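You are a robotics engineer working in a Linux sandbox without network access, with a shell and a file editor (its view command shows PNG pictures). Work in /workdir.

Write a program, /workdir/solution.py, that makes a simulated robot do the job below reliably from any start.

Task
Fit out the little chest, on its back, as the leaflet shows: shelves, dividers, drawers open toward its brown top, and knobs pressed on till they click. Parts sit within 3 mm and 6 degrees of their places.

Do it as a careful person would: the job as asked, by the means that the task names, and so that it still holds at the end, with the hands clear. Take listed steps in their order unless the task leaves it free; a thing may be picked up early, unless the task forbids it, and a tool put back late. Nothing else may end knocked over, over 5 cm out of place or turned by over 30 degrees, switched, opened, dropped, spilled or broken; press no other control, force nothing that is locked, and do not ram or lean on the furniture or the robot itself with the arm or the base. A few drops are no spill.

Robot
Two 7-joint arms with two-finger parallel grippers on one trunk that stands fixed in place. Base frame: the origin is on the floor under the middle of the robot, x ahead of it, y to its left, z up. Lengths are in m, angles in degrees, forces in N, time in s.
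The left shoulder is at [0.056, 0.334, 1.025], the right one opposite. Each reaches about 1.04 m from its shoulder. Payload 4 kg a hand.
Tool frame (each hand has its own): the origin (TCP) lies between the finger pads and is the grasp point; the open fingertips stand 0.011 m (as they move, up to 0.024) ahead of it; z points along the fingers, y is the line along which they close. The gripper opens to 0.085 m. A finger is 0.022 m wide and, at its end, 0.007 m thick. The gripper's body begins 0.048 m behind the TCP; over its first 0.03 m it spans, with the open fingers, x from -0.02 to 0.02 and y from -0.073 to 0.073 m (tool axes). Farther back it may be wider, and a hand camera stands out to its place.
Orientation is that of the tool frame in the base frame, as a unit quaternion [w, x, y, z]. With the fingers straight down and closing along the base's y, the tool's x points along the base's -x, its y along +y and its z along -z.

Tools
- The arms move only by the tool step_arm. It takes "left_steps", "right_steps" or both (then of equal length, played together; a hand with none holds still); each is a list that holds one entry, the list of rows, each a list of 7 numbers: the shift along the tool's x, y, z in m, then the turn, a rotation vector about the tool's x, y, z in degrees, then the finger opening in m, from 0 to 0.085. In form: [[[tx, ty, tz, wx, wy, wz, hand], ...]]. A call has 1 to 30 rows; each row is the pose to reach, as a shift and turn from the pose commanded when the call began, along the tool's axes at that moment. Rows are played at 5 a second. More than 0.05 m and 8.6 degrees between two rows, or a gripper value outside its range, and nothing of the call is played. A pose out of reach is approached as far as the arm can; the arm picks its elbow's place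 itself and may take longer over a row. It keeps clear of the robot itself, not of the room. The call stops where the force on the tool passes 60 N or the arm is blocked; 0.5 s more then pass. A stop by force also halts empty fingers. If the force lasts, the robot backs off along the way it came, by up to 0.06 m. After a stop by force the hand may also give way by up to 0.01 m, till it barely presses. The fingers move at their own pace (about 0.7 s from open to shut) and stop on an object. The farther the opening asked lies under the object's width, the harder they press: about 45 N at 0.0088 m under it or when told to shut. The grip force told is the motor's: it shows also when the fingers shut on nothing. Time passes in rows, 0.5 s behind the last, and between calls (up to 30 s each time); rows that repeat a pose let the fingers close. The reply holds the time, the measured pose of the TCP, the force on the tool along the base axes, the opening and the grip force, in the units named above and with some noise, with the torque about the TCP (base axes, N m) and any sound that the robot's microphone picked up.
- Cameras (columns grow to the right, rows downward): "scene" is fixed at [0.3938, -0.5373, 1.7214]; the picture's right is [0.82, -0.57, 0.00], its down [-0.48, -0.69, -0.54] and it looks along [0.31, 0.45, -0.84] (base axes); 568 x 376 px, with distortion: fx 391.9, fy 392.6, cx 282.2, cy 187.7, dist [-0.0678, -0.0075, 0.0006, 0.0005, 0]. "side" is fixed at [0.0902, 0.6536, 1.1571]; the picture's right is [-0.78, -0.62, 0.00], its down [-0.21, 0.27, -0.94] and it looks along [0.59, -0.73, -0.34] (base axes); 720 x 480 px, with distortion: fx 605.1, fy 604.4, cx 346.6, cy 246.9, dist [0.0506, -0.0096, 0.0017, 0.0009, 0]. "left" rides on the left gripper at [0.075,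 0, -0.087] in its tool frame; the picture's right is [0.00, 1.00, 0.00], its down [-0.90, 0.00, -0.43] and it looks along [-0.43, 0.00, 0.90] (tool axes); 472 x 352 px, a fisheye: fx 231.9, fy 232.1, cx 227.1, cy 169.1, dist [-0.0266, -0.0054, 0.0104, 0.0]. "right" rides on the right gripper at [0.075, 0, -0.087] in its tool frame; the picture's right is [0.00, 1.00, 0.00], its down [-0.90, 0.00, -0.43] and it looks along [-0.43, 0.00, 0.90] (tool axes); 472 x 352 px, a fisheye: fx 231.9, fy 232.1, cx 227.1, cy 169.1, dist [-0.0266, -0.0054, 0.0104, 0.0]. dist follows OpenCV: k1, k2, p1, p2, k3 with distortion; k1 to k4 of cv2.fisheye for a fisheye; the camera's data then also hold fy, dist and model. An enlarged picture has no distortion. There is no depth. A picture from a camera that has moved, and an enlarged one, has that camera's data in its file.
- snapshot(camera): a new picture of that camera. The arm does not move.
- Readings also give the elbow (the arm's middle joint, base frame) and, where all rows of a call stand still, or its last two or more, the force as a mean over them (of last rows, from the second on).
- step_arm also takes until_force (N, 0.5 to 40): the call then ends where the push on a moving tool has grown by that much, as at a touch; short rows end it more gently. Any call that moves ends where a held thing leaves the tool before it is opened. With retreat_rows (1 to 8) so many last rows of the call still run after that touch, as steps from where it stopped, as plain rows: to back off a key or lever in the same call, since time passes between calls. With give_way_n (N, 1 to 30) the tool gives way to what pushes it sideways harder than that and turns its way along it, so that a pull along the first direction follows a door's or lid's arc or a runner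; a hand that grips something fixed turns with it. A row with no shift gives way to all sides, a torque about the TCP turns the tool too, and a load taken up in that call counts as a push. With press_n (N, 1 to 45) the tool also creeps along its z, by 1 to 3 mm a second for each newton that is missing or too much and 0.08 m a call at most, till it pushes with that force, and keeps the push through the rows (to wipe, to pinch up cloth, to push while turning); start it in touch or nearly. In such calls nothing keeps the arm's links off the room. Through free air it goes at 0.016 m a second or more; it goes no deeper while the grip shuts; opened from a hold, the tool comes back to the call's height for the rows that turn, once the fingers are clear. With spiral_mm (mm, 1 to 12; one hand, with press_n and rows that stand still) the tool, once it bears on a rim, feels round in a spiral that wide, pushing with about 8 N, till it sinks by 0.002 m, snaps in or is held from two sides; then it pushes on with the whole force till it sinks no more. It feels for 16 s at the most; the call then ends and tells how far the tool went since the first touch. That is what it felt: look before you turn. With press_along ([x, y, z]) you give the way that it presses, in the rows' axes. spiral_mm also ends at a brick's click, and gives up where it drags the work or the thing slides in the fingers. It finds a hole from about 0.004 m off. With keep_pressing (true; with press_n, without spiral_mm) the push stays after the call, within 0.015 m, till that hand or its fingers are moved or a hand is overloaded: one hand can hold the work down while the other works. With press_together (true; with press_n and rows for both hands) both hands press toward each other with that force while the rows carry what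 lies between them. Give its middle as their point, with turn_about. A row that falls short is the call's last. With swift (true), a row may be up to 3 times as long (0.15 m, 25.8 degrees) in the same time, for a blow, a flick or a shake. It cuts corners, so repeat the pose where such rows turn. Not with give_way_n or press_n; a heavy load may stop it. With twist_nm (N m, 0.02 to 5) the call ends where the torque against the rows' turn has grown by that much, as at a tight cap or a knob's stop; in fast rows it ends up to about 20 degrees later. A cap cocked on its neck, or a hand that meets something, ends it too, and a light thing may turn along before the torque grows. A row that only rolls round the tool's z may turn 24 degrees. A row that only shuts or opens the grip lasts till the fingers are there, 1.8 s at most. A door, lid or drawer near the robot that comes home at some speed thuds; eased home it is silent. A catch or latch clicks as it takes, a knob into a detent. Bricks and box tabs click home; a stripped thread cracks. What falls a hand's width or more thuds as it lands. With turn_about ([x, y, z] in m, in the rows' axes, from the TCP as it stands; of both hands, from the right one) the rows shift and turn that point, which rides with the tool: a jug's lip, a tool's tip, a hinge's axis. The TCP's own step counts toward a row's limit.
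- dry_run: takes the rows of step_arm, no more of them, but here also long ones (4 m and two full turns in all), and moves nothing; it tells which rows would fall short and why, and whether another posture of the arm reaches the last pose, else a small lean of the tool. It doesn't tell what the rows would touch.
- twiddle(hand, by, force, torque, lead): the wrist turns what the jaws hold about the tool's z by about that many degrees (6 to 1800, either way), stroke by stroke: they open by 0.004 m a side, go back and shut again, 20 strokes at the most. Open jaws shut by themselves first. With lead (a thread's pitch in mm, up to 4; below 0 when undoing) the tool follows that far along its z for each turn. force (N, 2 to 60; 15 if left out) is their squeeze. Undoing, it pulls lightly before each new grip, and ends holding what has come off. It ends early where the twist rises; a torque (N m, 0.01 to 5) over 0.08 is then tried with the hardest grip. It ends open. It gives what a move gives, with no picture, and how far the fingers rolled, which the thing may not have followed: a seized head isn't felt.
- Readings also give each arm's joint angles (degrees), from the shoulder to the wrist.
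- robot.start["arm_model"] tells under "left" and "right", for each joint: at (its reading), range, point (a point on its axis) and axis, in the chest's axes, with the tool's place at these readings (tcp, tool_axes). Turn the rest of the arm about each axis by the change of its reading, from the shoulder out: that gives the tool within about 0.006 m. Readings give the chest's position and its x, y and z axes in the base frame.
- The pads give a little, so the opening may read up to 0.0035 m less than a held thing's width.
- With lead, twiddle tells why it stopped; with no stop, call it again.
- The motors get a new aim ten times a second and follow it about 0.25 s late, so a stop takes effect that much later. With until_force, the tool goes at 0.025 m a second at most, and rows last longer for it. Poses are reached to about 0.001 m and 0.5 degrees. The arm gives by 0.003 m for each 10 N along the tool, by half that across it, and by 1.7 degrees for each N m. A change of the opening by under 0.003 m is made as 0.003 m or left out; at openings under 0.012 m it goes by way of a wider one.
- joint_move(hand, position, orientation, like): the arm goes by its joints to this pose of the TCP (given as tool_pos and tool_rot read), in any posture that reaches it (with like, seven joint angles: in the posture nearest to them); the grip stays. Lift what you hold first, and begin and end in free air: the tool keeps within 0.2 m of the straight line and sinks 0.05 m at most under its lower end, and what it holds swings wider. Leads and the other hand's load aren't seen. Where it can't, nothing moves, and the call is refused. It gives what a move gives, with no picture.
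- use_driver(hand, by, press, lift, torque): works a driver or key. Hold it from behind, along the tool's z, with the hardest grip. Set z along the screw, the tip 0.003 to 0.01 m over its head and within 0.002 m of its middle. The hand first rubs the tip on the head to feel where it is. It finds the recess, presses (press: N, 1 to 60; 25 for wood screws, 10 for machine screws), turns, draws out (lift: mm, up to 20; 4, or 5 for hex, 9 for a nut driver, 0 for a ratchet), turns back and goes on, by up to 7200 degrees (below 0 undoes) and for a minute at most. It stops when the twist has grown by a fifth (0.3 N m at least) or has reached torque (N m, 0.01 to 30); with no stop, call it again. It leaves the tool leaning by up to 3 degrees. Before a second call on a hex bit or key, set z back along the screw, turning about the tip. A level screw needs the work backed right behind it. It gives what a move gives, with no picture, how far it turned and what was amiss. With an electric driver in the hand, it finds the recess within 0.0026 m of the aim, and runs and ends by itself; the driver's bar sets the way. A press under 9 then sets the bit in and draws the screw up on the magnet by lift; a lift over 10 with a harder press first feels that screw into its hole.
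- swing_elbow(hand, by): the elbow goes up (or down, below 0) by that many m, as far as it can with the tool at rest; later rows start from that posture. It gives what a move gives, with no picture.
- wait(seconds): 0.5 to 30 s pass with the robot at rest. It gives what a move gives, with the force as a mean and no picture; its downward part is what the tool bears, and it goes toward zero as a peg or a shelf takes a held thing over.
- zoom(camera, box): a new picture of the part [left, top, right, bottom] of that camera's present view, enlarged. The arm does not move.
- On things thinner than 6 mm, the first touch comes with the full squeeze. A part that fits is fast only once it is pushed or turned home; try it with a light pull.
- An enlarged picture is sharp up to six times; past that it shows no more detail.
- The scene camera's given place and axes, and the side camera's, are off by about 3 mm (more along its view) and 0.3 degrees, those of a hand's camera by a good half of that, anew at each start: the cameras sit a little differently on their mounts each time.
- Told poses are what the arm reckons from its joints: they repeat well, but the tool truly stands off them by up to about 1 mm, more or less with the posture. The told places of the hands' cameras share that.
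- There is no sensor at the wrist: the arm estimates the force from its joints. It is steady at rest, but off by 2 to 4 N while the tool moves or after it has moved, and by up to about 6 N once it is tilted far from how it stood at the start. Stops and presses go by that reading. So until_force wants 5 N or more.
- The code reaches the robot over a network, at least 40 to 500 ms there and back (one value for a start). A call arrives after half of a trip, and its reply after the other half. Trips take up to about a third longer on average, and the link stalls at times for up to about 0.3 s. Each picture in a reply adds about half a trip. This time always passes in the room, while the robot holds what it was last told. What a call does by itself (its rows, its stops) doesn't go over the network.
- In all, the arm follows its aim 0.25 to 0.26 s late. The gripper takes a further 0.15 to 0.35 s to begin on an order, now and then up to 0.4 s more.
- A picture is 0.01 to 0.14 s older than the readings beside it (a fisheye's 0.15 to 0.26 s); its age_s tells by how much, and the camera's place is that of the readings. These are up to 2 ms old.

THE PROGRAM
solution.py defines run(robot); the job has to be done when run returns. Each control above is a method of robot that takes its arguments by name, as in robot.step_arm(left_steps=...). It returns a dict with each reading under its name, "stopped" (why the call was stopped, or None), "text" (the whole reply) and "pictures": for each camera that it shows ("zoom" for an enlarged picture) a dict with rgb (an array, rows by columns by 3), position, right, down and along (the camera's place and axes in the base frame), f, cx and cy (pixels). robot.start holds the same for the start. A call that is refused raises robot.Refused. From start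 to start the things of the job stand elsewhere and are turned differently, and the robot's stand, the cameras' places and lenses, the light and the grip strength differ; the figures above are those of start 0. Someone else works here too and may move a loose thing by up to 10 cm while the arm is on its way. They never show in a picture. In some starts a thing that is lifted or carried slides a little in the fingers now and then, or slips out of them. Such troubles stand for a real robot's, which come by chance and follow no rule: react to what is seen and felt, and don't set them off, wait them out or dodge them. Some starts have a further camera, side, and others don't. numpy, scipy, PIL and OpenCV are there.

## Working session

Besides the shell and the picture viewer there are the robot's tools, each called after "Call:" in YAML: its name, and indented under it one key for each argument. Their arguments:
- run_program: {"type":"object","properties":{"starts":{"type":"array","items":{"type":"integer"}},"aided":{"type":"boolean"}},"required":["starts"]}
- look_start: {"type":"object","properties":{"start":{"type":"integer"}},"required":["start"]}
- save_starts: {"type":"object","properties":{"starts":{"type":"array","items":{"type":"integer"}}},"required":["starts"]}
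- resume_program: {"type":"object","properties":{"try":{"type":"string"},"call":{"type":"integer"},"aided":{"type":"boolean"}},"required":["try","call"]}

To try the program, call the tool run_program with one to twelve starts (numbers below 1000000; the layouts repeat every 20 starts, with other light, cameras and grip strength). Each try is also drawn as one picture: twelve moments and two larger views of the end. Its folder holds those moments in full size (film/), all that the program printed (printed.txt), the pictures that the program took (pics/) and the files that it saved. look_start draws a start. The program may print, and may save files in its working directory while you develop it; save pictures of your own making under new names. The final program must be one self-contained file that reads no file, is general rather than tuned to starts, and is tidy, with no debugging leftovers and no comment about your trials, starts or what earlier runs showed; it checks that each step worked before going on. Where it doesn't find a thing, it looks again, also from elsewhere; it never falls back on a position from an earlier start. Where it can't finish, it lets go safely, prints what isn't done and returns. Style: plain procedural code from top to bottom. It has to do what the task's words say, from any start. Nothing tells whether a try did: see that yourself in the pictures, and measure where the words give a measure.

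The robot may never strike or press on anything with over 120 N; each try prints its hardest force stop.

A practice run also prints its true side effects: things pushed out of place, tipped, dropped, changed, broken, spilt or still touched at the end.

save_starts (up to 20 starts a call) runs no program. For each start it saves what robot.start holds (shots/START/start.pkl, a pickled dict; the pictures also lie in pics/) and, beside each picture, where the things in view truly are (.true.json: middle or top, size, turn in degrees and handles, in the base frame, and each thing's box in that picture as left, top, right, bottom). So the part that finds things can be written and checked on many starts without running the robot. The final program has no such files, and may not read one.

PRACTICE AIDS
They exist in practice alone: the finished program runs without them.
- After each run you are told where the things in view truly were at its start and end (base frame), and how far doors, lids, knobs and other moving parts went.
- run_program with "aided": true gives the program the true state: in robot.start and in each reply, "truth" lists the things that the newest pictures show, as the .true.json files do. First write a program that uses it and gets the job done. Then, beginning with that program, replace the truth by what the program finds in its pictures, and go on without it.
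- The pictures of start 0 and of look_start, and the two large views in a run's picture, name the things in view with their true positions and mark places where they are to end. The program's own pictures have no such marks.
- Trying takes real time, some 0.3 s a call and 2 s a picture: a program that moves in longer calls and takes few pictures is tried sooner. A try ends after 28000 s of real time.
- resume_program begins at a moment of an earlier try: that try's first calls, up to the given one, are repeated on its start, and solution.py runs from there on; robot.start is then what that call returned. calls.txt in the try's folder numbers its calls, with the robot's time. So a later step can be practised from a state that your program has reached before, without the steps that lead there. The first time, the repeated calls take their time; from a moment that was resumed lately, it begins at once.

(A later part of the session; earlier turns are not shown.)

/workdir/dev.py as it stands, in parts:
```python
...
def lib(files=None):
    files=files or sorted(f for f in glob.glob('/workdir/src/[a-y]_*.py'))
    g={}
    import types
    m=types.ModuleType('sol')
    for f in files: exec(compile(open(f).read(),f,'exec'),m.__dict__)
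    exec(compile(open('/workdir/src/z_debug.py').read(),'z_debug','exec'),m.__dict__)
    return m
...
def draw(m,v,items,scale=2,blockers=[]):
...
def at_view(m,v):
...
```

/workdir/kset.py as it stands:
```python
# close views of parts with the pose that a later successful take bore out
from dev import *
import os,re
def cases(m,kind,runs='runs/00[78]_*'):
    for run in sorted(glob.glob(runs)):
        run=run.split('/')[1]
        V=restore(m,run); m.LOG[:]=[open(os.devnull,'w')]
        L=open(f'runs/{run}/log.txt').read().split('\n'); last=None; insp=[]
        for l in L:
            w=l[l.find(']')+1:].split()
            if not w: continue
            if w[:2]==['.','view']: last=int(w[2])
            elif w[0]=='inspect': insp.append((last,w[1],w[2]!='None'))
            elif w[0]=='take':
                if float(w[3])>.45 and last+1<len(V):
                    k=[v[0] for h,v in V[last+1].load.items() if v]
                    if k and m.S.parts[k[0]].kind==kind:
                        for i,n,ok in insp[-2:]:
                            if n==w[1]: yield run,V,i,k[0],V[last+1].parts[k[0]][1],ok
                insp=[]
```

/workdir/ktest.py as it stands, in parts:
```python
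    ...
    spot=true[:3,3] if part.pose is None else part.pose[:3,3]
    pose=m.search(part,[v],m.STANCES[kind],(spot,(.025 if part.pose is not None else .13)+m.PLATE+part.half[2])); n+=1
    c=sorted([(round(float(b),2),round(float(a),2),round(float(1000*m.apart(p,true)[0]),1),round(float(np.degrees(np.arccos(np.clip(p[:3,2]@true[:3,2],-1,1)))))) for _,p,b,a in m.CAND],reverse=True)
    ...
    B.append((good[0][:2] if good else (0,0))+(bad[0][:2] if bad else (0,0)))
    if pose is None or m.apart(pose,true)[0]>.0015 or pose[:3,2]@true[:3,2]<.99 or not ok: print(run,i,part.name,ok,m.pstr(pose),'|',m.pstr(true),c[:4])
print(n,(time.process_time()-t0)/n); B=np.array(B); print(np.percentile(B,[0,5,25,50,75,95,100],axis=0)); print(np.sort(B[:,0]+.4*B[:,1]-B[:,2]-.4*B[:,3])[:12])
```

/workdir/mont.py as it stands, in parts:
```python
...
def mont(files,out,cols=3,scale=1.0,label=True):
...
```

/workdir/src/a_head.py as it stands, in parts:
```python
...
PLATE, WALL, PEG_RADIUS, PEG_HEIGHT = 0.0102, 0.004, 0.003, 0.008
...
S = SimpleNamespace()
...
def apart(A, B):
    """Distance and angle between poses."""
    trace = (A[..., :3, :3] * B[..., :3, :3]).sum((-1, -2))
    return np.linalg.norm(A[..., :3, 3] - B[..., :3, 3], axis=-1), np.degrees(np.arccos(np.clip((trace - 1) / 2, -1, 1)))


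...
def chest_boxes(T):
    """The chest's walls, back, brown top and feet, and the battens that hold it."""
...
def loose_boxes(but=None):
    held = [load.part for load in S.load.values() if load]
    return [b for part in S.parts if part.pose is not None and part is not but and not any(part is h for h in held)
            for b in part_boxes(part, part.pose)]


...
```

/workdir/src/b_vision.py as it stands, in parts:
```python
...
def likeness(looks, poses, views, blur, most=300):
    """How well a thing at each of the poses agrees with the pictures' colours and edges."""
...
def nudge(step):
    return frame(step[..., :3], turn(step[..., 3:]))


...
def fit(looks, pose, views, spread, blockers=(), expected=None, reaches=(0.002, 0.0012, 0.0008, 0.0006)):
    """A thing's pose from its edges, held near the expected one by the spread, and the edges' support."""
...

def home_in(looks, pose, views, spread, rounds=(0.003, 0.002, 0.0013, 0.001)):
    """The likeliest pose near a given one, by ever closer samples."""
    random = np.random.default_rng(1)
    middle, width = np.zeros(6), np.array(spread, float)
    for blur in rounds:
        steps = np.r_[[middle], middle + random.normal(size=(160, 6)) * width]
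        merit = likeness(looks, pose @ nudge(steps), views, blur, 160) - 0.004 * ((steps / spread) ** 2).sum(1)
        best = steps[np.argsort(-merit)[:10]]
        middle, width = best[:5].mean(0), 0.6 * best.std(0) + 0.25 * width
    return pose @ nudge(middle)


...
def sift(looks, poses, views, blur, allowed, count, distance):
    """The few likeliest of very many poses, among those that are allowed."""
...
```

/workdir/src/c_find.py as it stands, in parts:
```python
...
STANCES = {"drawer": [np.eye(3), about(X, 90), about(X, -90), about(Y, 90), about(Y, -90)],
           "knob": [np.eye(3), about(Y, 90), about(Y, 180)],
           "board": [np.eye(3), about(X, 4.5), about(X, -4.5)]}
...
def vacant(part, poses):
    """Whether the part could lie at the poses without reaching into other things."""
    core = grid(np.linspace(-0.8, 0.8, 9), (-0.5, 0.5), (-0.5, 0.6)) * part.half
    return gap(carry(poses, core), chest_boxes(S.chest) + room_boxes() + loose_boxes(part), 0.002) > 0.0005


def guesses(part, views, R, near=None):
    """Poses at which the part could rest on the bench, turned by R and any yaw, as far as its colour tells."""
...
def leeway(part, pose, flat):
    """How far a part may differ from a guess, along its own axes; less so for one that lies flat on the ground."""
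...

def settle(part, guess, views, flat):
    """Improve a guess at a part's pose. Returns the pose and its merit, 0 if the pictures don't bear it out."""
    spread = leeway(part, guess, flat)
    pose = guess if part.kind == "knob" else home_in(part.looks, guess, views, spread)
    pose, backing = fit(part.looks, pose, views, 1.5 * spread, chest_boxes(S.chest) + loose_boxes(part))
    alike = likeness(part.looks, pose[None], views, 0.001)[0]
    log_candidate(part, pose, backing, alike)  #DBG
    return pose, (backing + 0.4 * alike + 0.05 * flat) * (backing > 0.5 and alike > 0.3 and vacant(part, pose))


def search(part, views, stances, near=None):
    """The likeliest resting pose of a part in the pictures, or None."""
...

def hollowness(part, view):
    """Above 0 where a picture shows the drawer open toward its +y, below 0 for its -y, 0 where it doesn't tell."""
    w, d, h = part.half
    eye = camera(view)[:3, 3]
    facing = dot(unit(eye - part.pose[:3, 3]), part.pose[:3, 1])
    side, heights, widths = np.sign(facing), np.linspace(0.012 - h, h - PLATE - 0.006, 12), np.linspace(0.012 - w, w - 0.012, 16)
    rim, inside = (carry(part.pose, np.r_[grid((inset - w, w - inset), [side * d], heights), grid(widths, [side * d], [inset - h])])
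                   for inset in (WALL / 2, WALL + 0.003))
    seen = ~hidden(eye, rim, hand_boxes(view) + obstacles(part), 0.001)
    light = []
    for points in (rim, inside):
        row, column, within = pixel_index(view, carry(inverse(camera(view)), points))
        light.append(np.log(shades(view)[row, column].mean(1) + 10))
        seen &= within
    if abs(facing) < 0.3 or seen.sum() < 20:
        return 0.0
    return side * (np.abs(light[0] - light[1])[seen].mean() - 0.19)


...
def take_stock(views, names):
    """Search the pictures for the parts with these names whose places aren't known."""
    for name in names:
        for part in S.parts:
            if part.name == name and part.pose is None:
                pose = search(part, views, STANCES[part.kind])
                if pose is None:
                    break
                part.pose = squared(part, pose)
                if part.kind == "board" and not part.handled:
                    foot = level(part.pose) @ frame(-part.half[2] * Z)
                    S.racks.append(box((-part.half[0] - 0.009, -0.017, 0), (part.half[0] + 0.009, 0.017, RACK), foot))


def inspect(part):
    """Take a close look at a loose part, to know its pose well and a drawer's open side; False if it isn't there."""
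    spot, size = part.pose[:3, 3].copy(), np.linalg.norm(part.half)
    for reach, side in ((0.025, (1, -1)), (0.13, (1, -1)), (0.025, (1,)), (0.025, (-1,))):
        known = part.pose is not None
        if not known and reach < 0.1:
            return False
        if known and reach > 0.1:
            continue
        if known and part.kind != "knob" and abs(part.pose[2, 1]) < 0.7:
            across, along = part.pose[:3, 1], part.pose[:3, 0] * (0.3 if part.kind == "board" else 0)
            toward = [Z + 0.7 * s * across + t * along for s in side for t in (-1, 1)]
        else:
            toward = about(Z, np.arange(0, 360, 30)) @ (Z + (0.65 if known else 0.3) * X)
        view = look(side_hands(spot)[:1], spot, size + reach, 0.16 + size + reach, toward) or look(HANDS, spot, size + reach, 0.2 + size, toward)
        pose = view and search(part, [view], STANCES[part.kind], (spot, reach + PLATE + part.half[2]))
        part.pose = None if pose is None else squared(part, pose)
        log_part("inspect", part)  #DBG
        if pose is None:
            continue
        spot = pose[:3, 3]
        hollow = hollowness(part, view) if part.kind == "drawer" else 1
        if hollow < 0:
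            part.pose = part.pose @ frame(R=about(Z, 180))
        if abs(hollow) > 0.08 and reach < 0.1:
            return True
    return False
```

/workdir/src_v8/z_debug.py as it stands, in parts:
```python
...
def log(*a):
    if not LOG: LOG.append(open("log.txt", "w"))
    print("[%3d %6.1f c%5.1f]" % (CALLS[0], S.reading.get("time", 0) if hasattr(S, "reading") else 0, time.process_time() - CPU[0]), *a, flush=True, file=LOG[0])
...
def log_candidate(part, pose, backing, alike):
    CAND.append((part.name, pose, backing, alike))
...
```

View /workdir/v/a.png

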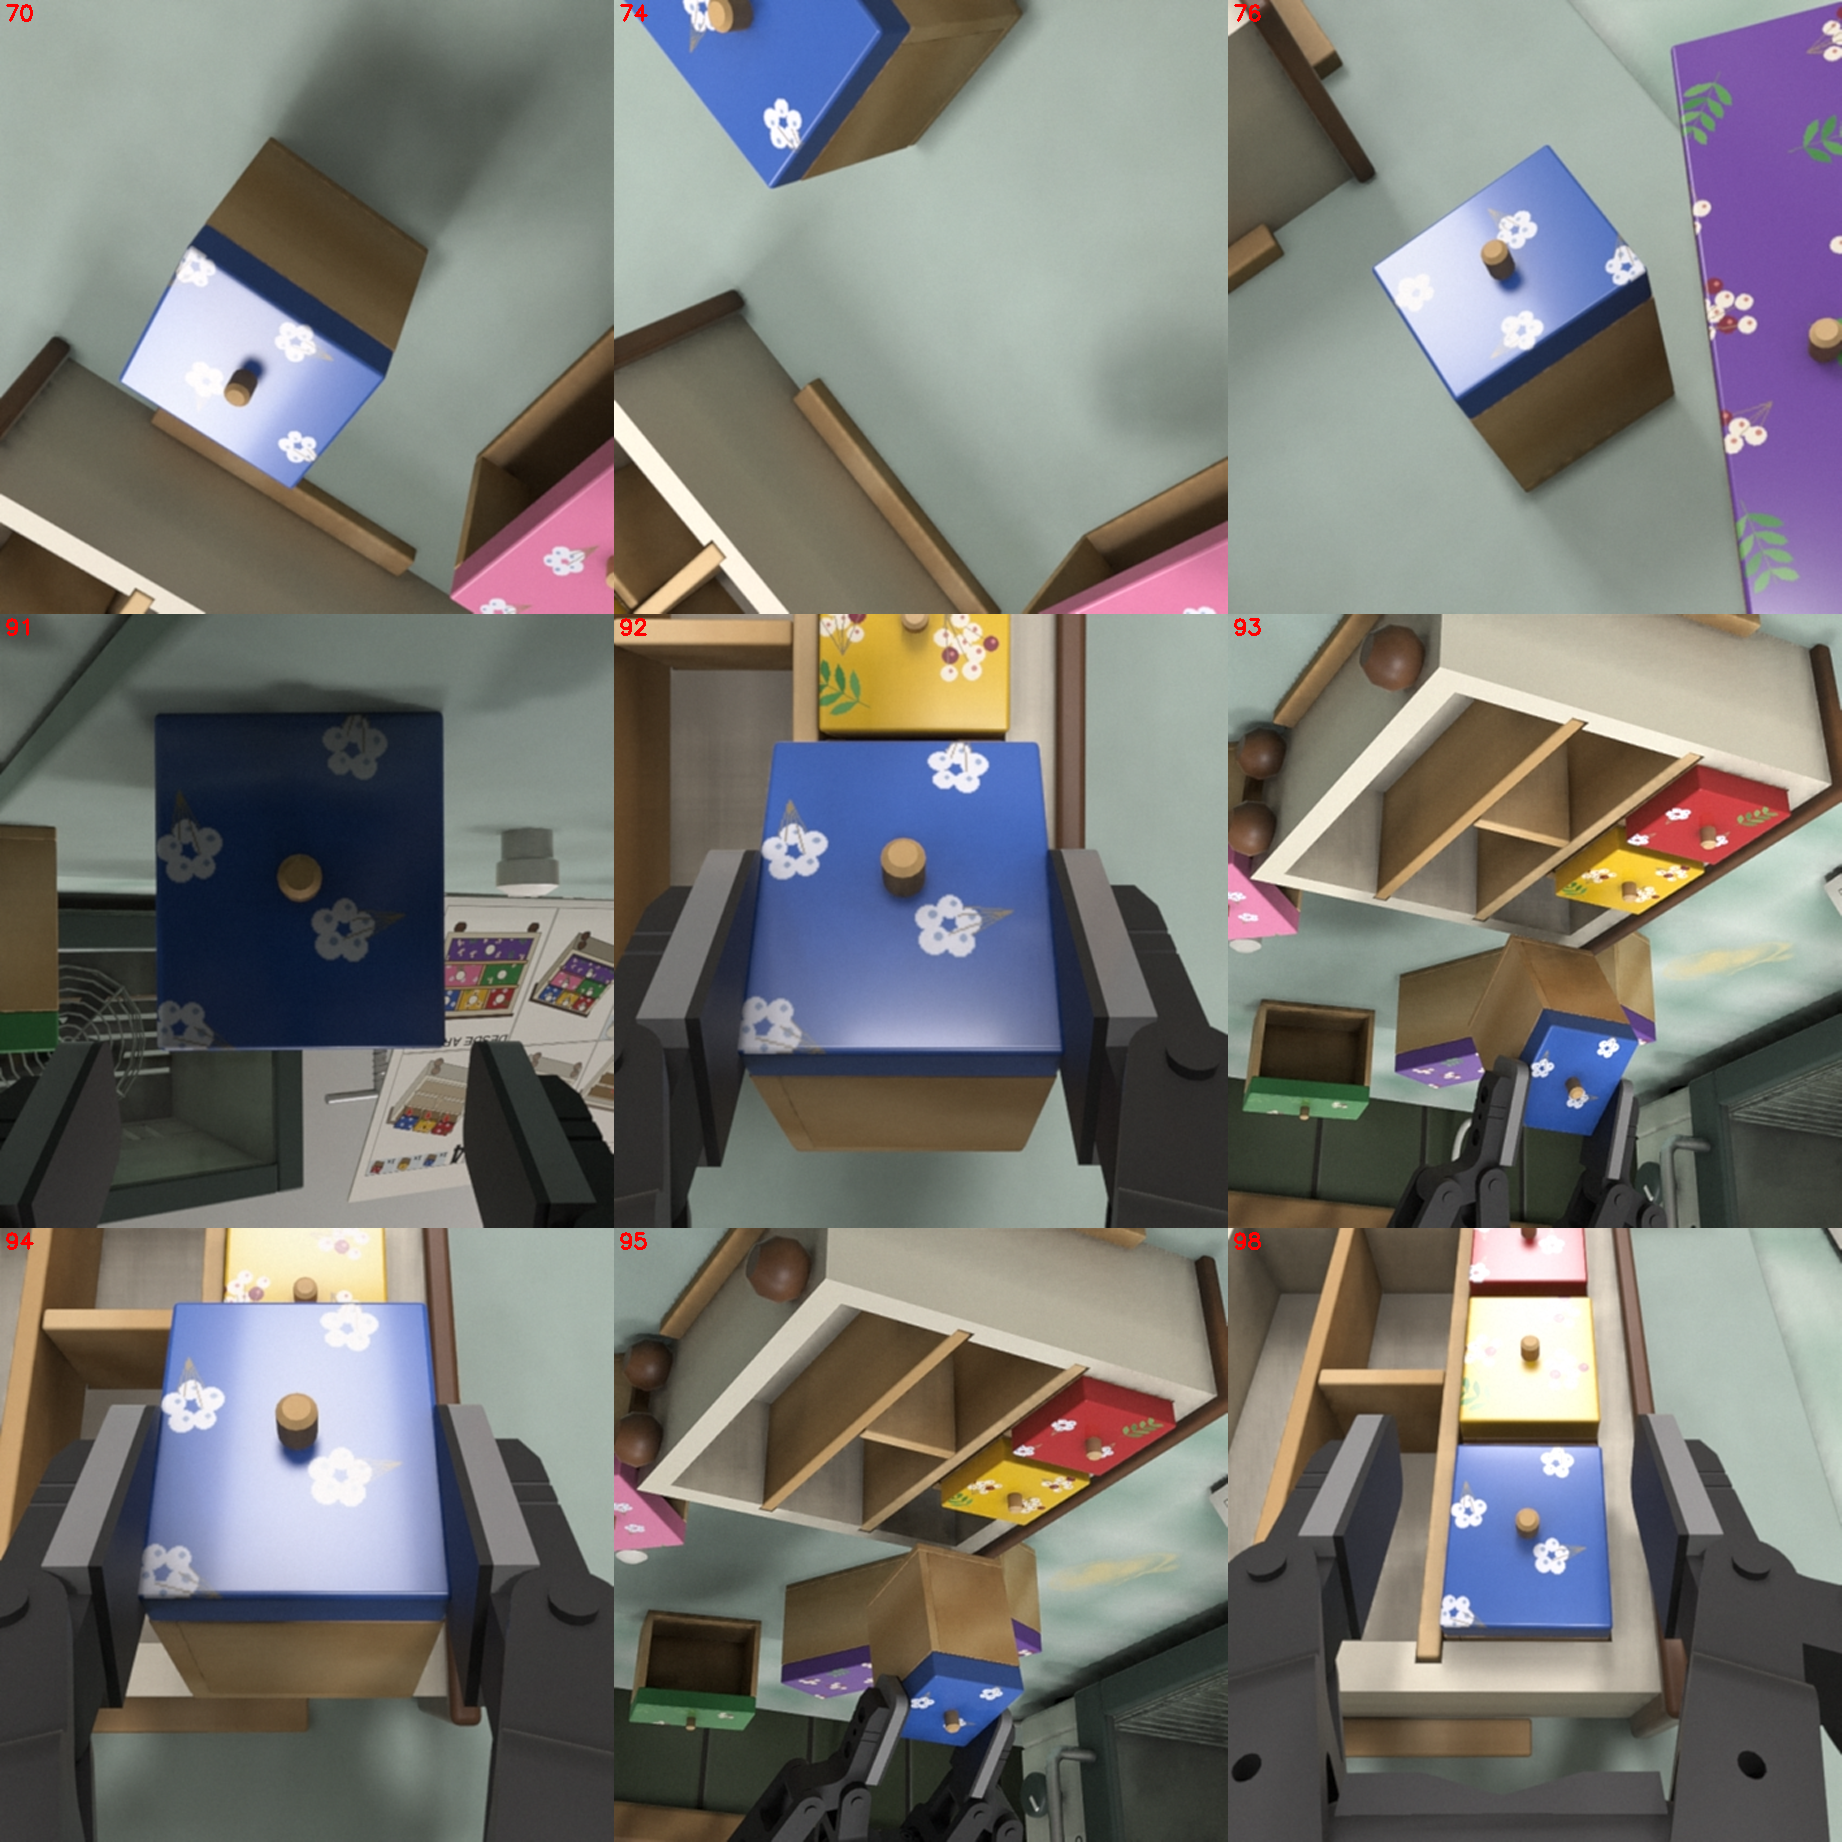

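```bash
cd /workdir && for r in 008_start27 008_start28 010_start23; do grep -E "\] chest" runs/$r/log.txt | grep arm | cut -c1-60; grep -m2 -B1 "leant" runs/$r/log.txt | cut -c1-400;  done; for r in runs/00[78]_* runs/010_start23; do python3 - $r <<'E'
import sys,re
L=open(sys.argv[1]+'/log.txt').read()
y=float(re.search(r'\] chest \[ *[\d.]+ +(-?[\d.]+)',L).group(1))/1000
e=sorted(float(x)-y for x in re.findall(r'ey(-?[\d.]+)',L)); print(sys.argv[1],[round(x,2) for x in e[:6]],'leant' in L)
E
done; python3 ktest.py drawer 2>&1 | grep -v start23 | cut -c1-260
```

```text
[ 21   49.2 c  1.8] chest [678.8  99.7 831.2] [-0.   0.   0.
[143  278.3 c 66.4] JOB red right cost 5.0 w48 tilt 35,35 seat [727.7 155.7 811.8] [ -0.   -0.  -89.9]
[144  286.4 c 66.4]    . r n29 [ 0.548 -0.206  0.881] err [ 3.4 10.1 15.9] 16.8 F [-1.0, 0.5, -0.3] M [0.15, -0.11, 0.08] w61.9 q [-52, 72, 13, 76, 86] ey-0.49   ['the right upper arm leant on something, up to 59 N', 'stopped in row 26 (right hand): the arm was blocked (upper arm on something outside); the commanded pose is now the measured one']
--
[296  590.0 c 85.1]    . l n9 [0.678 0.06  0.919] err [-0.4  0.3 -0.2] 0.1 F [-0.7, -1.7, 0.7] M [0.4, -0.04, 0.22] w41.6 q [-18, 40, 8, 80, 64] ey0.25   
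[297  591.9 c 85.1]    . r n8 [ 0.454 -0.27   1.   ] err [-54.9 -60.  -10.9] 9.2 F [-0.2, 0.1, -0.2] M [0.09, 0.04, 0.08] w84.8 q [-77, 106, -163, -54, 39] ey-0.49   ['the right upper arm leant on something, up to 17 N', 'stopped in row 6 (right hand): the arm was blocked (upper arm on something outside); the commanded pose is now the measured one']
[ 23   51.8 c  1.9] chest [630.1 100.  831.9] [ 0.  0. -0.] 
[238  396.2 c 70.3] JOB green right cost 3.9 w76 tilt 16,16 seat [630.1 142.  812.5] [ -0.   0. -90.]
[239  402.5 c 70.3]    . r n21 [ 0.607 -0.335  0.871] err [ 1.6 21.6 20.1] 9.7 F [0.9, -0.8, 0.5] M [0.07, 0.17, -0.04] w84.7 q [-41, 78, 20, 61, 79] ey-0.49   ['the right upper arm leant on something, up to 74 N', 'stopped in row 19 (right hand): the arm was blocked (upper arm on something outside); the commanded pose is now the measured one']
[ 31   81.2 c  1.9] chest [579.2 -49.2 836. ] [ 0.  0. -0.] 
runs/007_start0 [-0.47, -0.47, -0.46, -0.46, -0.46, -0.42] False
runs/007_start13 [-0.4, -0.4, -0.39, -0.39, -0.39, -0.36] False
runs/007_start16 [-0.44, -0.44, -0.43, -0.43, -0.43, -0.33] False
runs/007_start6 [-0.44, -0.44, -0.44, -0.44, -0.44, -0.43] False
runs/008_start21 [-0.38, -0.38, -0.37, -0.37, -0.37, -0.37] False
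runs/008_start22 [-0.43, -0.4, -0.4, -0.4, -0.39, -0.39] False
runs/008_start23 [-0.4, -0.4, -0.4, -0.4, -0.4, -0.34] False
runs/008_start24 [-0.37, -0.34, -0.34, -0.33, -0.27, -0.2] False
runs/008_start25 [-0.39, -0.38, -0.38, -0.37, -0.27, -0.18] False
runs/008_start26 [-0.44, -0.44, -0.44, -0.44, -0.43, -0.43] False
runs/008_start27 [-0.6, -0.59, -0.59, -0.59, -0.59, -0.59] True
runs/008_start28 [-0.59, -0.56, -0.56, -0.56, -0.56, -0.56] True
runs/008_start29 [-0.41, -0.41, -0.41, -0.41, -0.41, -0.41] False
runs/008_start32 [-0.54, -0.54, -0.54, -0.53, -0.53, -0.53] False
runs/008_start33 [-0.36, -0.34, -0.34, -0.34, -0.34, -0.33] False
runs/008_start36 [-0.5, -0.5, -0.5, -0.5, -0.5, -0.41] False
runs/010_start23 [-0.58, -0.58, -0.57, -0.57, -0.56, -0.56] False
007_start13 61 yellow True [552.6 193.9 799.9] [  0.1  -0.1 -96.1] | [551.2 194.4 800.1] [  0.    0.1 -96.3] [(0.86, 1.07, 1.5, 0), (0.82, 1.07, 1.0, 1), (0.73, 0.88, 1.9, 2), (0.4, 0.36, 52.1, 86)]
007_start13 103 pink True None | [ 546.8 -340.8  798.3] [  -0.3   -5.9 -179.5] [(0.37, 0.74, 1.5, 4), (0.37, 0.17, 18.2, 98), (0.35, 0.21, 36.9, 100), (0.33, 0.53, 6.2, 13)]
007_start16 52 red True [490.   60.  789.7] [  90.2   -0.2 -120.1] | [491.9  60.1 789.2] [  90.    0. -120.] [(0.87, 1.1, 2.0, 0), (0.87, 1.1, 2.0, 0), (0.84, 0.91, 2.0, 0), (0.84, 0.91, 2.0, 0)]
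007_start6 92 pink True None | [ 548.9 -320.   798. ] [  -0.3   -1.5 -179.5] [(0.36, 0.48, 6.9, 2), (0.35, 0.21, 35.3, 101), (0.34, 0.57, 5.3, 14), (0.32, 0.13, 15.5, 91)]
007_start6 130 pink True None | [ 550.1 -320.5  799.6] [   0.     0.  -179.8] [(0.5, 0.78, 4.3, 4), (0.5, 0.71, 5.3, 2), (0.4, 0.14, 13.9, 91), (0.35, 0.21, 36.6, 102)]
008_start22 50 red True [ 663.3 -211.2  800.9] [ 0.3  0.1 89.7] | [ 664.2 -210.7  799.8] [-0.   0.  89.7] [(0.85, 1.23, 1.6, 0), (0.85, 1.12, 1.7, 0), (0.57, 0.33, 3.6, 75), (0.54, 0.6, 4.5, 1)]
008_start22 80 blue True [ 659.  -178.7  791.2] [89.6  0.3 12.2] | [ 659.9 -179.9  791.4] [90.1 -0.  12.5] [(0.89, 0.73, 1.9, 1), (0.89, 0.73, 1.5, 1), (0.88, 0.58, 2.0, 1), (0.6, 0.65, 2.6, 65)]
008_start22 81 blue True [ 659.6 -178.7  792.2] [89.4 -0.3 12.4] | [ 659.9 -179.9  791.4] [90.1 -0.  12.5] [(0.87, 1.04, 1.5, 1), (0.87, 1.04, 1.5, 1), (0.84, 0.84, 1.7, 1), (0.5, 0.46, 8.1, 13)]
008_start26 62 yellow True [643.8 382.5 799.1] [ 0.3  0.1 31.1] | [642.6 382.3 797.7] [-0.  -0.  31.2] [(0.88, 0.97, 1.9, 0), (0.88, 0.82, 1.8, 0), (0.62, 0.58, 8.0, 1), (0.43, 0.62, 51.1, 77)]
008_start26 73 blue True [ 615.2 -171.7  799.6] [-0.1  0.1 -0. ] | [ 614.9 -171.6  798. ] [-0.1  0.   0. ] [(0.89, 1.01, 1.6, 0), (0.84, 1.01, 1.6, 1), (0.76, 0.89, 1.9, 2), (0.35, 0.19, 8.4, 84)]
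008_start28 50 red True [ 690.1 -242.7  801.5] [  0.6  -0.1 117.9] | [ 691.1 -241.5  801. ] [  0.  -0. 118.] [(0.87, 0.96, 1.7, 1), (0.87, 0.84, 1.5, 0), (0.64, 0.91, 2.5, 3), (0.39, 0.4, 48.2, 82)]
008_start28 74 blue True [662.9 -69.3 800.2] [-0.2  5.  -3. ] | [665.4 -70.  801.1] [-0.1 -0.1  0. ] [(0.62, 0.94, 2.8, 5), (0.6, 0.95, 2.5, 4), (0.49, 0.63, 6.0, 5), (0.36, 0.14, 5.9, 99)]
008_start28 83 green True [ 604.8 -354.9  791.9] [ 0.4 -0.1  8.4] | [ 605.  -356.7  792.1] [ 0.2 -0.   8.3] [(0.89, 1.16, 1.8, 0), (0.89, 1.16, 1.8, 0), (0.88, 1.06, 1.8, 0), (0.34, 0.41, 58.5, 75)]
008_start28 100 purple True [ 824.8 -139.   794.2] [  1.5  -6.2 169.3] | [ 825.3 -140.   799.1] [  0.4  -6.9 168.9] [(0.75, 1.15, 5.0, 1), (0.64, 1.07, 9.7, 2), (0.58, 1.05, 12.4, 11), (0.51, 0.3, 24.6, 98)]
008_start29 67 yellow True [544.8 176.8 801.2] [   0.2    0.2 -169.6] | [543.6 177.8 800.7] [  -0.    -0.  -169.8] [(0.87, 1.18, 1.7, 0), (0.87, 1.18, 1.7, 0), (0.47, 0.66, 7.7, 1), (0.46, 0.41, 27.9, 93)]
008_start29 77 blue True [ 715.1 -219.5  802. ] [0.2 0.  0. ] | [ 715.3 -220.7  801.1] [0.1 0.  0.1] [(0.9, 1.06, 1.5, 0), (0.85, 1.07, 1.1, 1), (0.83, 0.93, 0.5, 1), (0.49, 0.22, 6.0, 89)]
008_start29 86 green True [ 555.8 -342.9  801.2] [-0.3  0.1 79.4] | [ 555.1 -342.5  800. ] [ 0.   0.  79.2] [(0.87, 1.08, 1.5, 0), (0.72, 1.04, 1.5, 0), (0.72, 1.04, 1.5, 0), (0.45, 0.28, 11.8, 97)]
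008_start29 103 purple True [ 865.3 -320.6  797.4] [  3.9  -4.6 138.6] | [ 862.1 -317.9  798.4] [  3.5  -3.7 138.5] [(0.71, 1.21, 4.3, 1), (0.66, 1.19, 5.9, 3), (0.57, 1.09, 12.7, 6), (0.51, 0.32, 20.3, 93)]
008_start33 64 yellow True [551.7 193.7 800.2] [  0.1  -0.1 -96.1] | [550.7 194.7 799.6] [ -0.   -0.  -96.1] [(0.88, 0.9, 1.6, 0), (0.86, 1.07, 1.6, 0), (0.85, 1.05, 1.3, 0), (0.36, 0.22, 14.5, 93)]
008_start33 101 purple True [ 788.3 -281.3  795.3] [   0.4   -4.9 -172.4] | [ 789.6 -279.8  797.2] [  -0.6   -5.2 -172.1] [(0.83, 0.98, 2.7, 1), (0.6, 0.95, 6.5, 4), (0.6, 0.88, 15.2, 1), (0.55, 0.3, 12.3, 93)]
008_start36 107 purple True [ 754.4 -354.2  796.6] [ 0.2  0.6 61.3] | [ 752.  -353.9  798.8] [   0.9   -0.7 -118.4] [(0.61, 1.13, 3.3, 1), (0.56, 1.0, 10.8, 2), (0.55, 0.98, 21.1, 4), (0.5, 0.41, 15.2, 99)]
119 1.2560650318991597
[[0.    0.    0.    0.   ]
 [0.    0.    0.28  0.159]
 [0.83  0.86  0.365 0.3  ]
 [0.86  1.01  0.49  0.38 ]
 [0.88  1.08  0.57  0.575]
 [0.9   1.221 0.62  0.955]
 [0.92  1.33  0.75  1.21 ]]
[-1.21  -1.194 -1.018 -0.98  -0.96  -0.87  -0.812 -0.742 -0.66  -0.644 -0.558 -0.552]
```

```bash
cd /workdir && cat > t4.py <<'E'
from kset import *
m=lib(); S=m.S; ims=[]
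want={('007_start13',103),('007_start6',92),('007_start6',130),('008_start28',74),('008_start36',107),('008_start29',103)}
for run,V,i,k,true,ok in cases(m,'drawer'):
    if (run,i) in want:
        v=V[i]; at_view(m,v); part=S.parts[k]
        print(run,i,m.fit(part.looks,true,[v],(.003,)*3+(3,)*3)[1])
        ims.append(draw(m,v,[(part.looks,true)],1.4))
mont(ims,'v/a.png',3)
E
python3 t4.py
```

```text
007_start13 103 0.5989277277796635
007_start6 92 0.842384195022245
007_start6 130 0.8447365988382534
008_start28 74 0.8973750205089711
008_start29 103 0.8622397100285878
008_start36 107 0.8760361105384645
```

View /workdir/v/a.png

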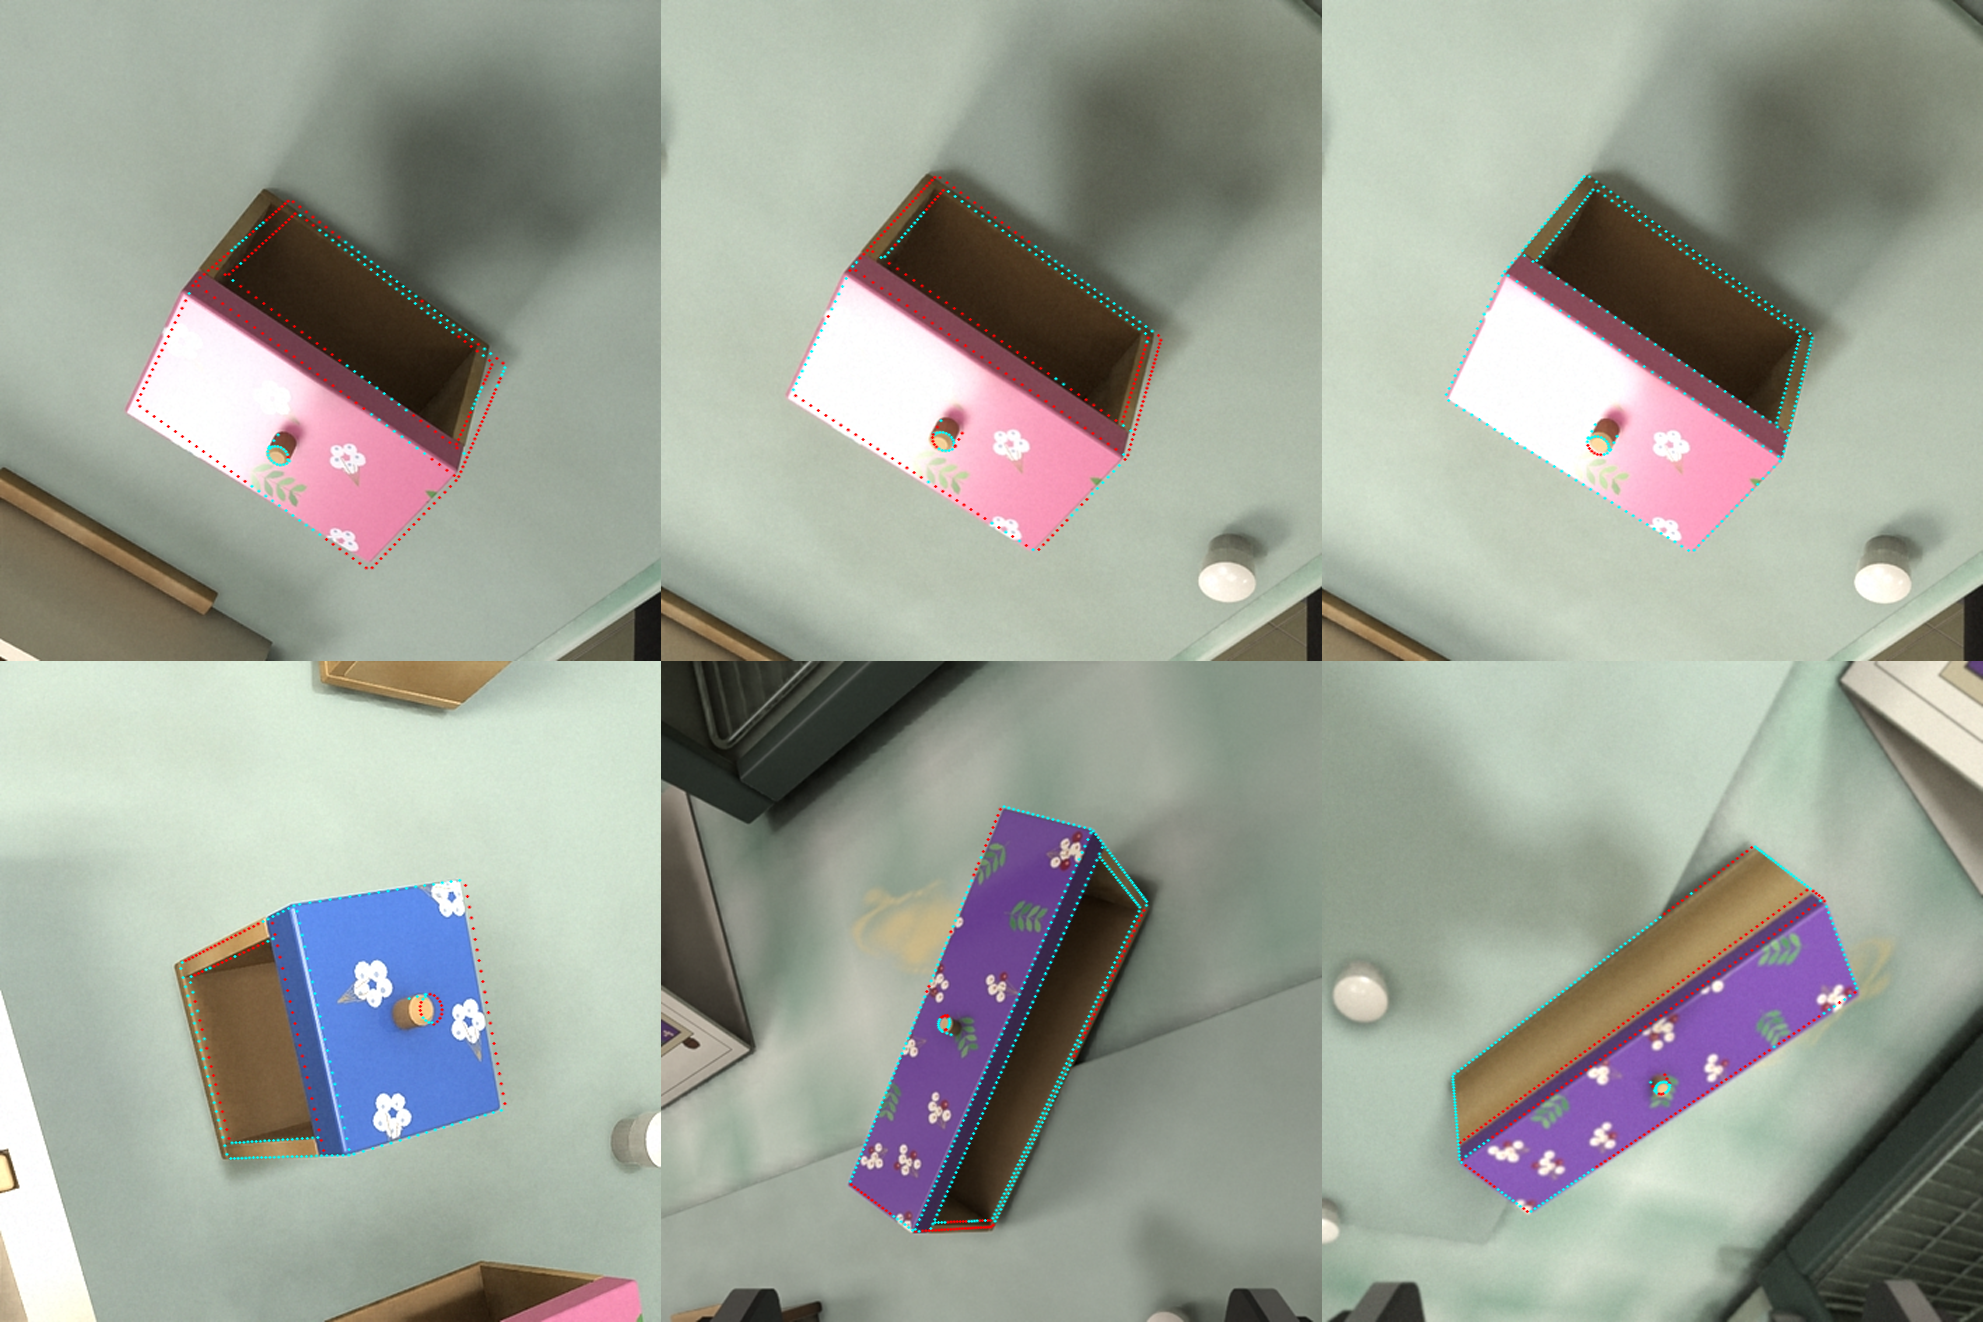

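```bash
cd /workdir && python3 - <<'E'
p='/workdir/src/b_vision.py'; s=open(p).read()
s=s.replace('''def home_in(looks''','''def polish(looks, pose, views, spread, blockers, expected=None):
    """Like fit, but with further starts round the best pose for as long as the edges' support is weak."""
    expected = pose if expected is None else expected
    random = np.random.default_rng(3)
    best = fit(looks, pose, views, spread, blockers, expected)
    for _ in range(16):
        if best[1] > 0.8:
            break
        start = best[0] @ nudge(0.5 * random.normal(size=6) * spread)
        best = max(best, fit(looks, start, views, spread, blockers, expected, (0.005, 0.003, 0.002, 0.001, 0.0006)), key=lambda found: found[1])
    return best


def home_in(looks''',1)
open(p,'w').write(s)
p='/workdir/src/c_find.py'; s=open(p).read()
old=s[s.index("def settle(part, guess"):s.index("def hollowness(part, view):")]
new='''def settle(part, guess, views, flat, refine=fit):
    """Improve a guess at a part's pose, and tell its edges' support, its likeness and its merit."""
    pose, backing = refine(part.looks, guess, views, 1.5 * leeway(part, guess, flat), chest_boxes(S.chest) + loose_boxes(part))
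    alike = likeness(part.looks, pose[None], views, 0.001)[0]
    log_candidate(part, pose, backing, alike)  #DBG
    return SimpleNamespace(pose=pose, backing=backing, alike=alike, flat=flat, merit=(backing + 0.4 * alike + 0.03 * flat) * vacant(part, pose))


def likeliest(part, found, views):
    """The pose that the pictures bear out best, after polishing the few best; None if they bear out none."""
    found = sorted(found, key=lambda f: -f.merit)[:3]
    found += [settle(part, f.pose, views, f.flat and part.kind == "knob", polish) for f in found if found[0].backing < 0.8]
    found = [f for f in found if f.backing > 0.5 and f.alike > 0.3 and f.merit > 0]
    return max(found, key=lambda f: f.merit).pose if found else None


def search(part, views, stances, near=None):
    """Fits of a part where it seems to rest on the bench."""
    small = part.kind == "knob"
    blur = 0.003 if part.kind == "drawer" else 0.002
    poses = [pose for R in stances for pose in sift(part.looks, guesses(part, views, R, near), views, blur, lambda T: vacant(part, T),
                                                    *((20 if abs(R[2, 2]) < 0.5 else 6, 0.002) if small else (4, 0.008)))]
    if small or not poses:
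        return [settle(part, pose, views, True) for pose in poses]
    poses = np.array(poses)[np.argsort(-likeness(part.looks, np.array(poses), views, blur))[:7]]
    return [settle(part, home_in(part.looks, pose, views, leeway(part, pose, flat)), views, flat) for pose in poses for flat in (True, False)]


'''
s=s.replace(old,new)
s=s.replace("pose = search(part, views, STANCES[part.kind])","pose = likeliest(part, search(part, views, STANCES[part.kind]), views)")
s=s.replace("pose = view and search(part, [view], STANCES[part.kind], (spot, reach + PLATE + part.half[2]))","pose = view and likeliest(part, search(part, [view], STANCES[part.kind], (spot, reach + PLATE + part.half[2])), [view])")
open(p,'w').write(s)
s=open('/workdir/ktest.py').read()
s=s.replace("pose=m.search(part,[v],m.STANCES[kind],(spot,(.025 if part.pose is not None else .13)+m.PLATE+part.half[2])); n+=1","pose=m.likeliest(part,m.search(part,[v],m.STANCES[kind],(spot,(.025 if part.pose is not None else .13)+m.PLATE+part.half[2])),[v]); n+=1\n    got=[b for _,p,b,a in m.CAND if p is pose]; got=got[0] if got else 0; G.append(got)")
s=s.replace("if pose is None or m.apart(pose,true)[0]>.0015 or pose[:3,2]@true[:3,2]<.99 or not ok:","if pose is None or m.apart(pose,true)[0]>.003 or pose[:3,2]@true[:3,2]<.99 or not ok or got<(.6 if kind=='knob' else .75):")
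s=s.replace("B=[]","B=[]; G=[]").replace("print(np.percentile(B,[0,5,25,50,75,95,100],axis=0)); print(np.sort(B[:,0]+.4*B[:,1]-B[:,2]-.4*B[:,3])[:12])","print(np.round(np.sort(G)[:20],2))")
open('/workdir/ktest.py','w').write(s)
E
(python3 ktest.py drawer 2>&1 | grep -v start23 | cut -c1-260 > v/d.txt &  python3 ktest.py board 2>&1 | grep -v start23 | cut -c1-260 > v/b.txt; wait); cat v/d.txt v/b.txt
```

```text
007_start13 103 pink True [ 550.7 -341.7  800.2] [   0.7    0.  -179.7] | [ 546.8 -340.8  798.3] [  -0.3   -5.9 -179.5] [(0.87, 0.95, 4.5, 6), (0.85, 1.06, 4.5, 6), (0.85, 1.06, 4.5, 6), (0.45, 0.72, 3.1, 6)]
007_start16 81 yellow True [ 470.4 -400.3  799.2] [0.1 0.1 0. ] | [ 470.3 -400.3  798.4] [   0.     0.  -179.8] [(0.74, 0.84, 1.1, 0), (0.74, 0.83, 1.1, 0), (0.74, 0.83, 1.1, 0), (0.74, 0.83, 1.1, 0)]
119 1.880354111226891
[0.74 0.75 0.77 0.82 0.83 0.83 0.83 0.84 0.84 0.84 0.84 0.84 0.84 0.85 0.85 0.85 0.85 0.85 0.85 0.85]
007_start0 25 divider True [690.2 145.6 794.5] [   0.8   -0.3 -179.9] | [691.  144.4 797.4] [-0.  -0.   0.3] [(0.79, 1.12, 3.2, 1), (0.79, 1.12, 3.2, 1), (0.79, 1.12, 3.0, 1), (0.78, 1.13, 2.9, 1)]
007_start16 25 divider True [591.   46.9 793.1] [-0.7  0.4  0.1] | [590.5  44.9 795.8] [-0.  -0.   0.2] [(0.76, 1.23, 3.4, 1), (0.76, 1.22, 3.5, 1), (0.76, 1.22, 3.5, 1), (0.76, 1.22, 3.4, 1)]
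008_start21 25 divider True [690.8  97.3 792.9] [   0.8   -0.4 -179.8] | [690.5  96.1 795.3] [-0.  -0.   0.9] [(0.75, 1.22, 3.0, 1), (0.75, 1.22, 3.0, 1), (0.75, 1.22, 2.9, 1), (0.75, 1.22, 2.8, 1)]
008_start22 41 divider True [639.1 285.3 795. ] [-0.4  0.1  0. ] | [639.7 283.9 797.9] [ 0.  -0.   0.1] [(0.83, 1.41, 3.3, 0), (0.83, 1.41, 3.3, 0), (0.83, 1.41, 3.3, 0), (0.83, 1.41, 3.2, 0)]
008_start26 25 divider True [590.5 145.7 793. ] [-0.8  0.   0.1] | [588.7 148.6 795.1] [   0.    -0.  -179.9] [(0.8, 1.11, 4.1, 1), (0.79, 1.11, 4.1, 1), (0.79, 1.11, 4.1, 1), (0.79, 1.11, 4.1, 1)]
008_start26 33 divider True [589.3 190.5 792.3] [-0.5 -0.2  0. ] | [590.5 188.1 795.2] [   0.     0.  -179.9] [(0.82, 1.34, 3.9, 0), (0.82, 1.34, 3.9, 0), (0.82, 1.34, 3.9, 0), (0.82, 1.34, 3.9, 0)]
008_start26 41 divider True [589.2 235.5 792.4] [-0.5 -0.1  0. ] | [591.  233.  795.2] [-0.  -0.   0.3] [(0.85, 1.34, 4.2, 1), (0.85, 1.34, 4.2, 1), (0.85, 1.34, 4.2, 1), (0.85, 1.34, 4.1, 1)]
008_start27 29 divider True [689.  246.3 795.3] [-0.7  0.4  0.2] | [689.5 244.8 797.9] [   0.     0.  -179.7] [(0.77, 1.14, 3.1, 1), (0.77, 1.14, 2.8, 1), (0.76, 1.14, 2.5, 1), (0.76, 1.14, 2.5, 1)]
008_start27 45 divider True [688.2 335.7 794.9] [   0.6   -0.2 -179.8] | [689.1 334.4 797.8] [-0.  -0.   0.4] [(0.84, 1.4, 3.4, 1), (0.84, 1.4, 3.4, 1), (0.84, 1.4, 3.3, 1), (0.84, 1.4, 3.3, 1)]
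008_start28 25 divider True [640.1 245.5 795.5] [-0.7  0.5  0.3] | [640.7 244.6 798.3] [-0.  -0.  -0.1] [(0.74, 1.13, 3.1, 1), (0.74, 1.13, 3.0, 1), (0.74, 1.13, 2.8, 1), (0.74, 1.13, 2.8, 1)]
008_start28 41 divider True [639.7 335.4 795.3] [   0.5   -0.  -180. ] | [640.6 334.9 798.3] [-0. -0.  0.] [(0.81, 1.4, 3.2, 1), (0.81, 1.4, 3.1, 1), (0.81, 1.4, 3.1, 1), (0.81, 1.4, 3.0, 1)]
008_start29 25 divider True [690.4  95.2 795.5] [   0.8   -0.2 -179.7] | [690.2  94.1 798.3] [ 0.  -0.   0.4] [(0.78, 1.16, 3.0, 1), (0.78, 1.16, 2.9, 1), (0.78, 1.15, 2.9, 1), (0.75, 1.16, 2.3, 1)]
008_start33 25 divider True [589.9  46.  794.9] [-0.8  0.2  0.2] | [590.4  44.7 797.7] [-0.  -0.   0.4] [(0.77, 1.16, 3.1, 1), (0.77, 1.16, 3.0, 1), (0.77, 1.16, 3.0, 1), (0.76, 1.16, 2.9, 1)]
008_start33 33 divider True [590.2  90.9 794.5] [-0.5  0.1  0.1] | [590.3  89.3 797.4] [ 0.  -0.   0.1] [(0.78, 1.24, 3.3, 1), (0.78, 1.24, 3.1, 1), (0.74, 1.25, 2.1, 0), (0.74, 1.25, 2.1, 0)]
008_start33 41 divider True [588.8 135.6 794.8] [   0.6    0.  -179.9] | [590.1 134.6 797.5] [ 0.  -0.   0.4] [(0.84, 1.34, 3.1, 1), (0.84, 1.34, 3.1, 1), (0.84, 1.34, 3.1, 1), (0.84, 1.34, 3.1, 1)]
008_start36 41 divider True [590.4 135.9 794.4] [  0.4   0.2 179.9] | [591.4 134.1 797.3] [ 0.  -0.   0.3] [(0.83, 1.41, 3.7, 0), (0.83, 1.41, 3.7, 0), (0.83, 1.41, 3.7, 0), (0.83, 1.41, 3.7, 0)]
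78 1.8310195286153845
[0.74 0.75 0.75 0.76 0.76 0.76 0.77 0.77 0.77 0.77 0.78 0.78 0.78 0.78 0.78 0.78 0.79 0.79 0.79 0.79]
```

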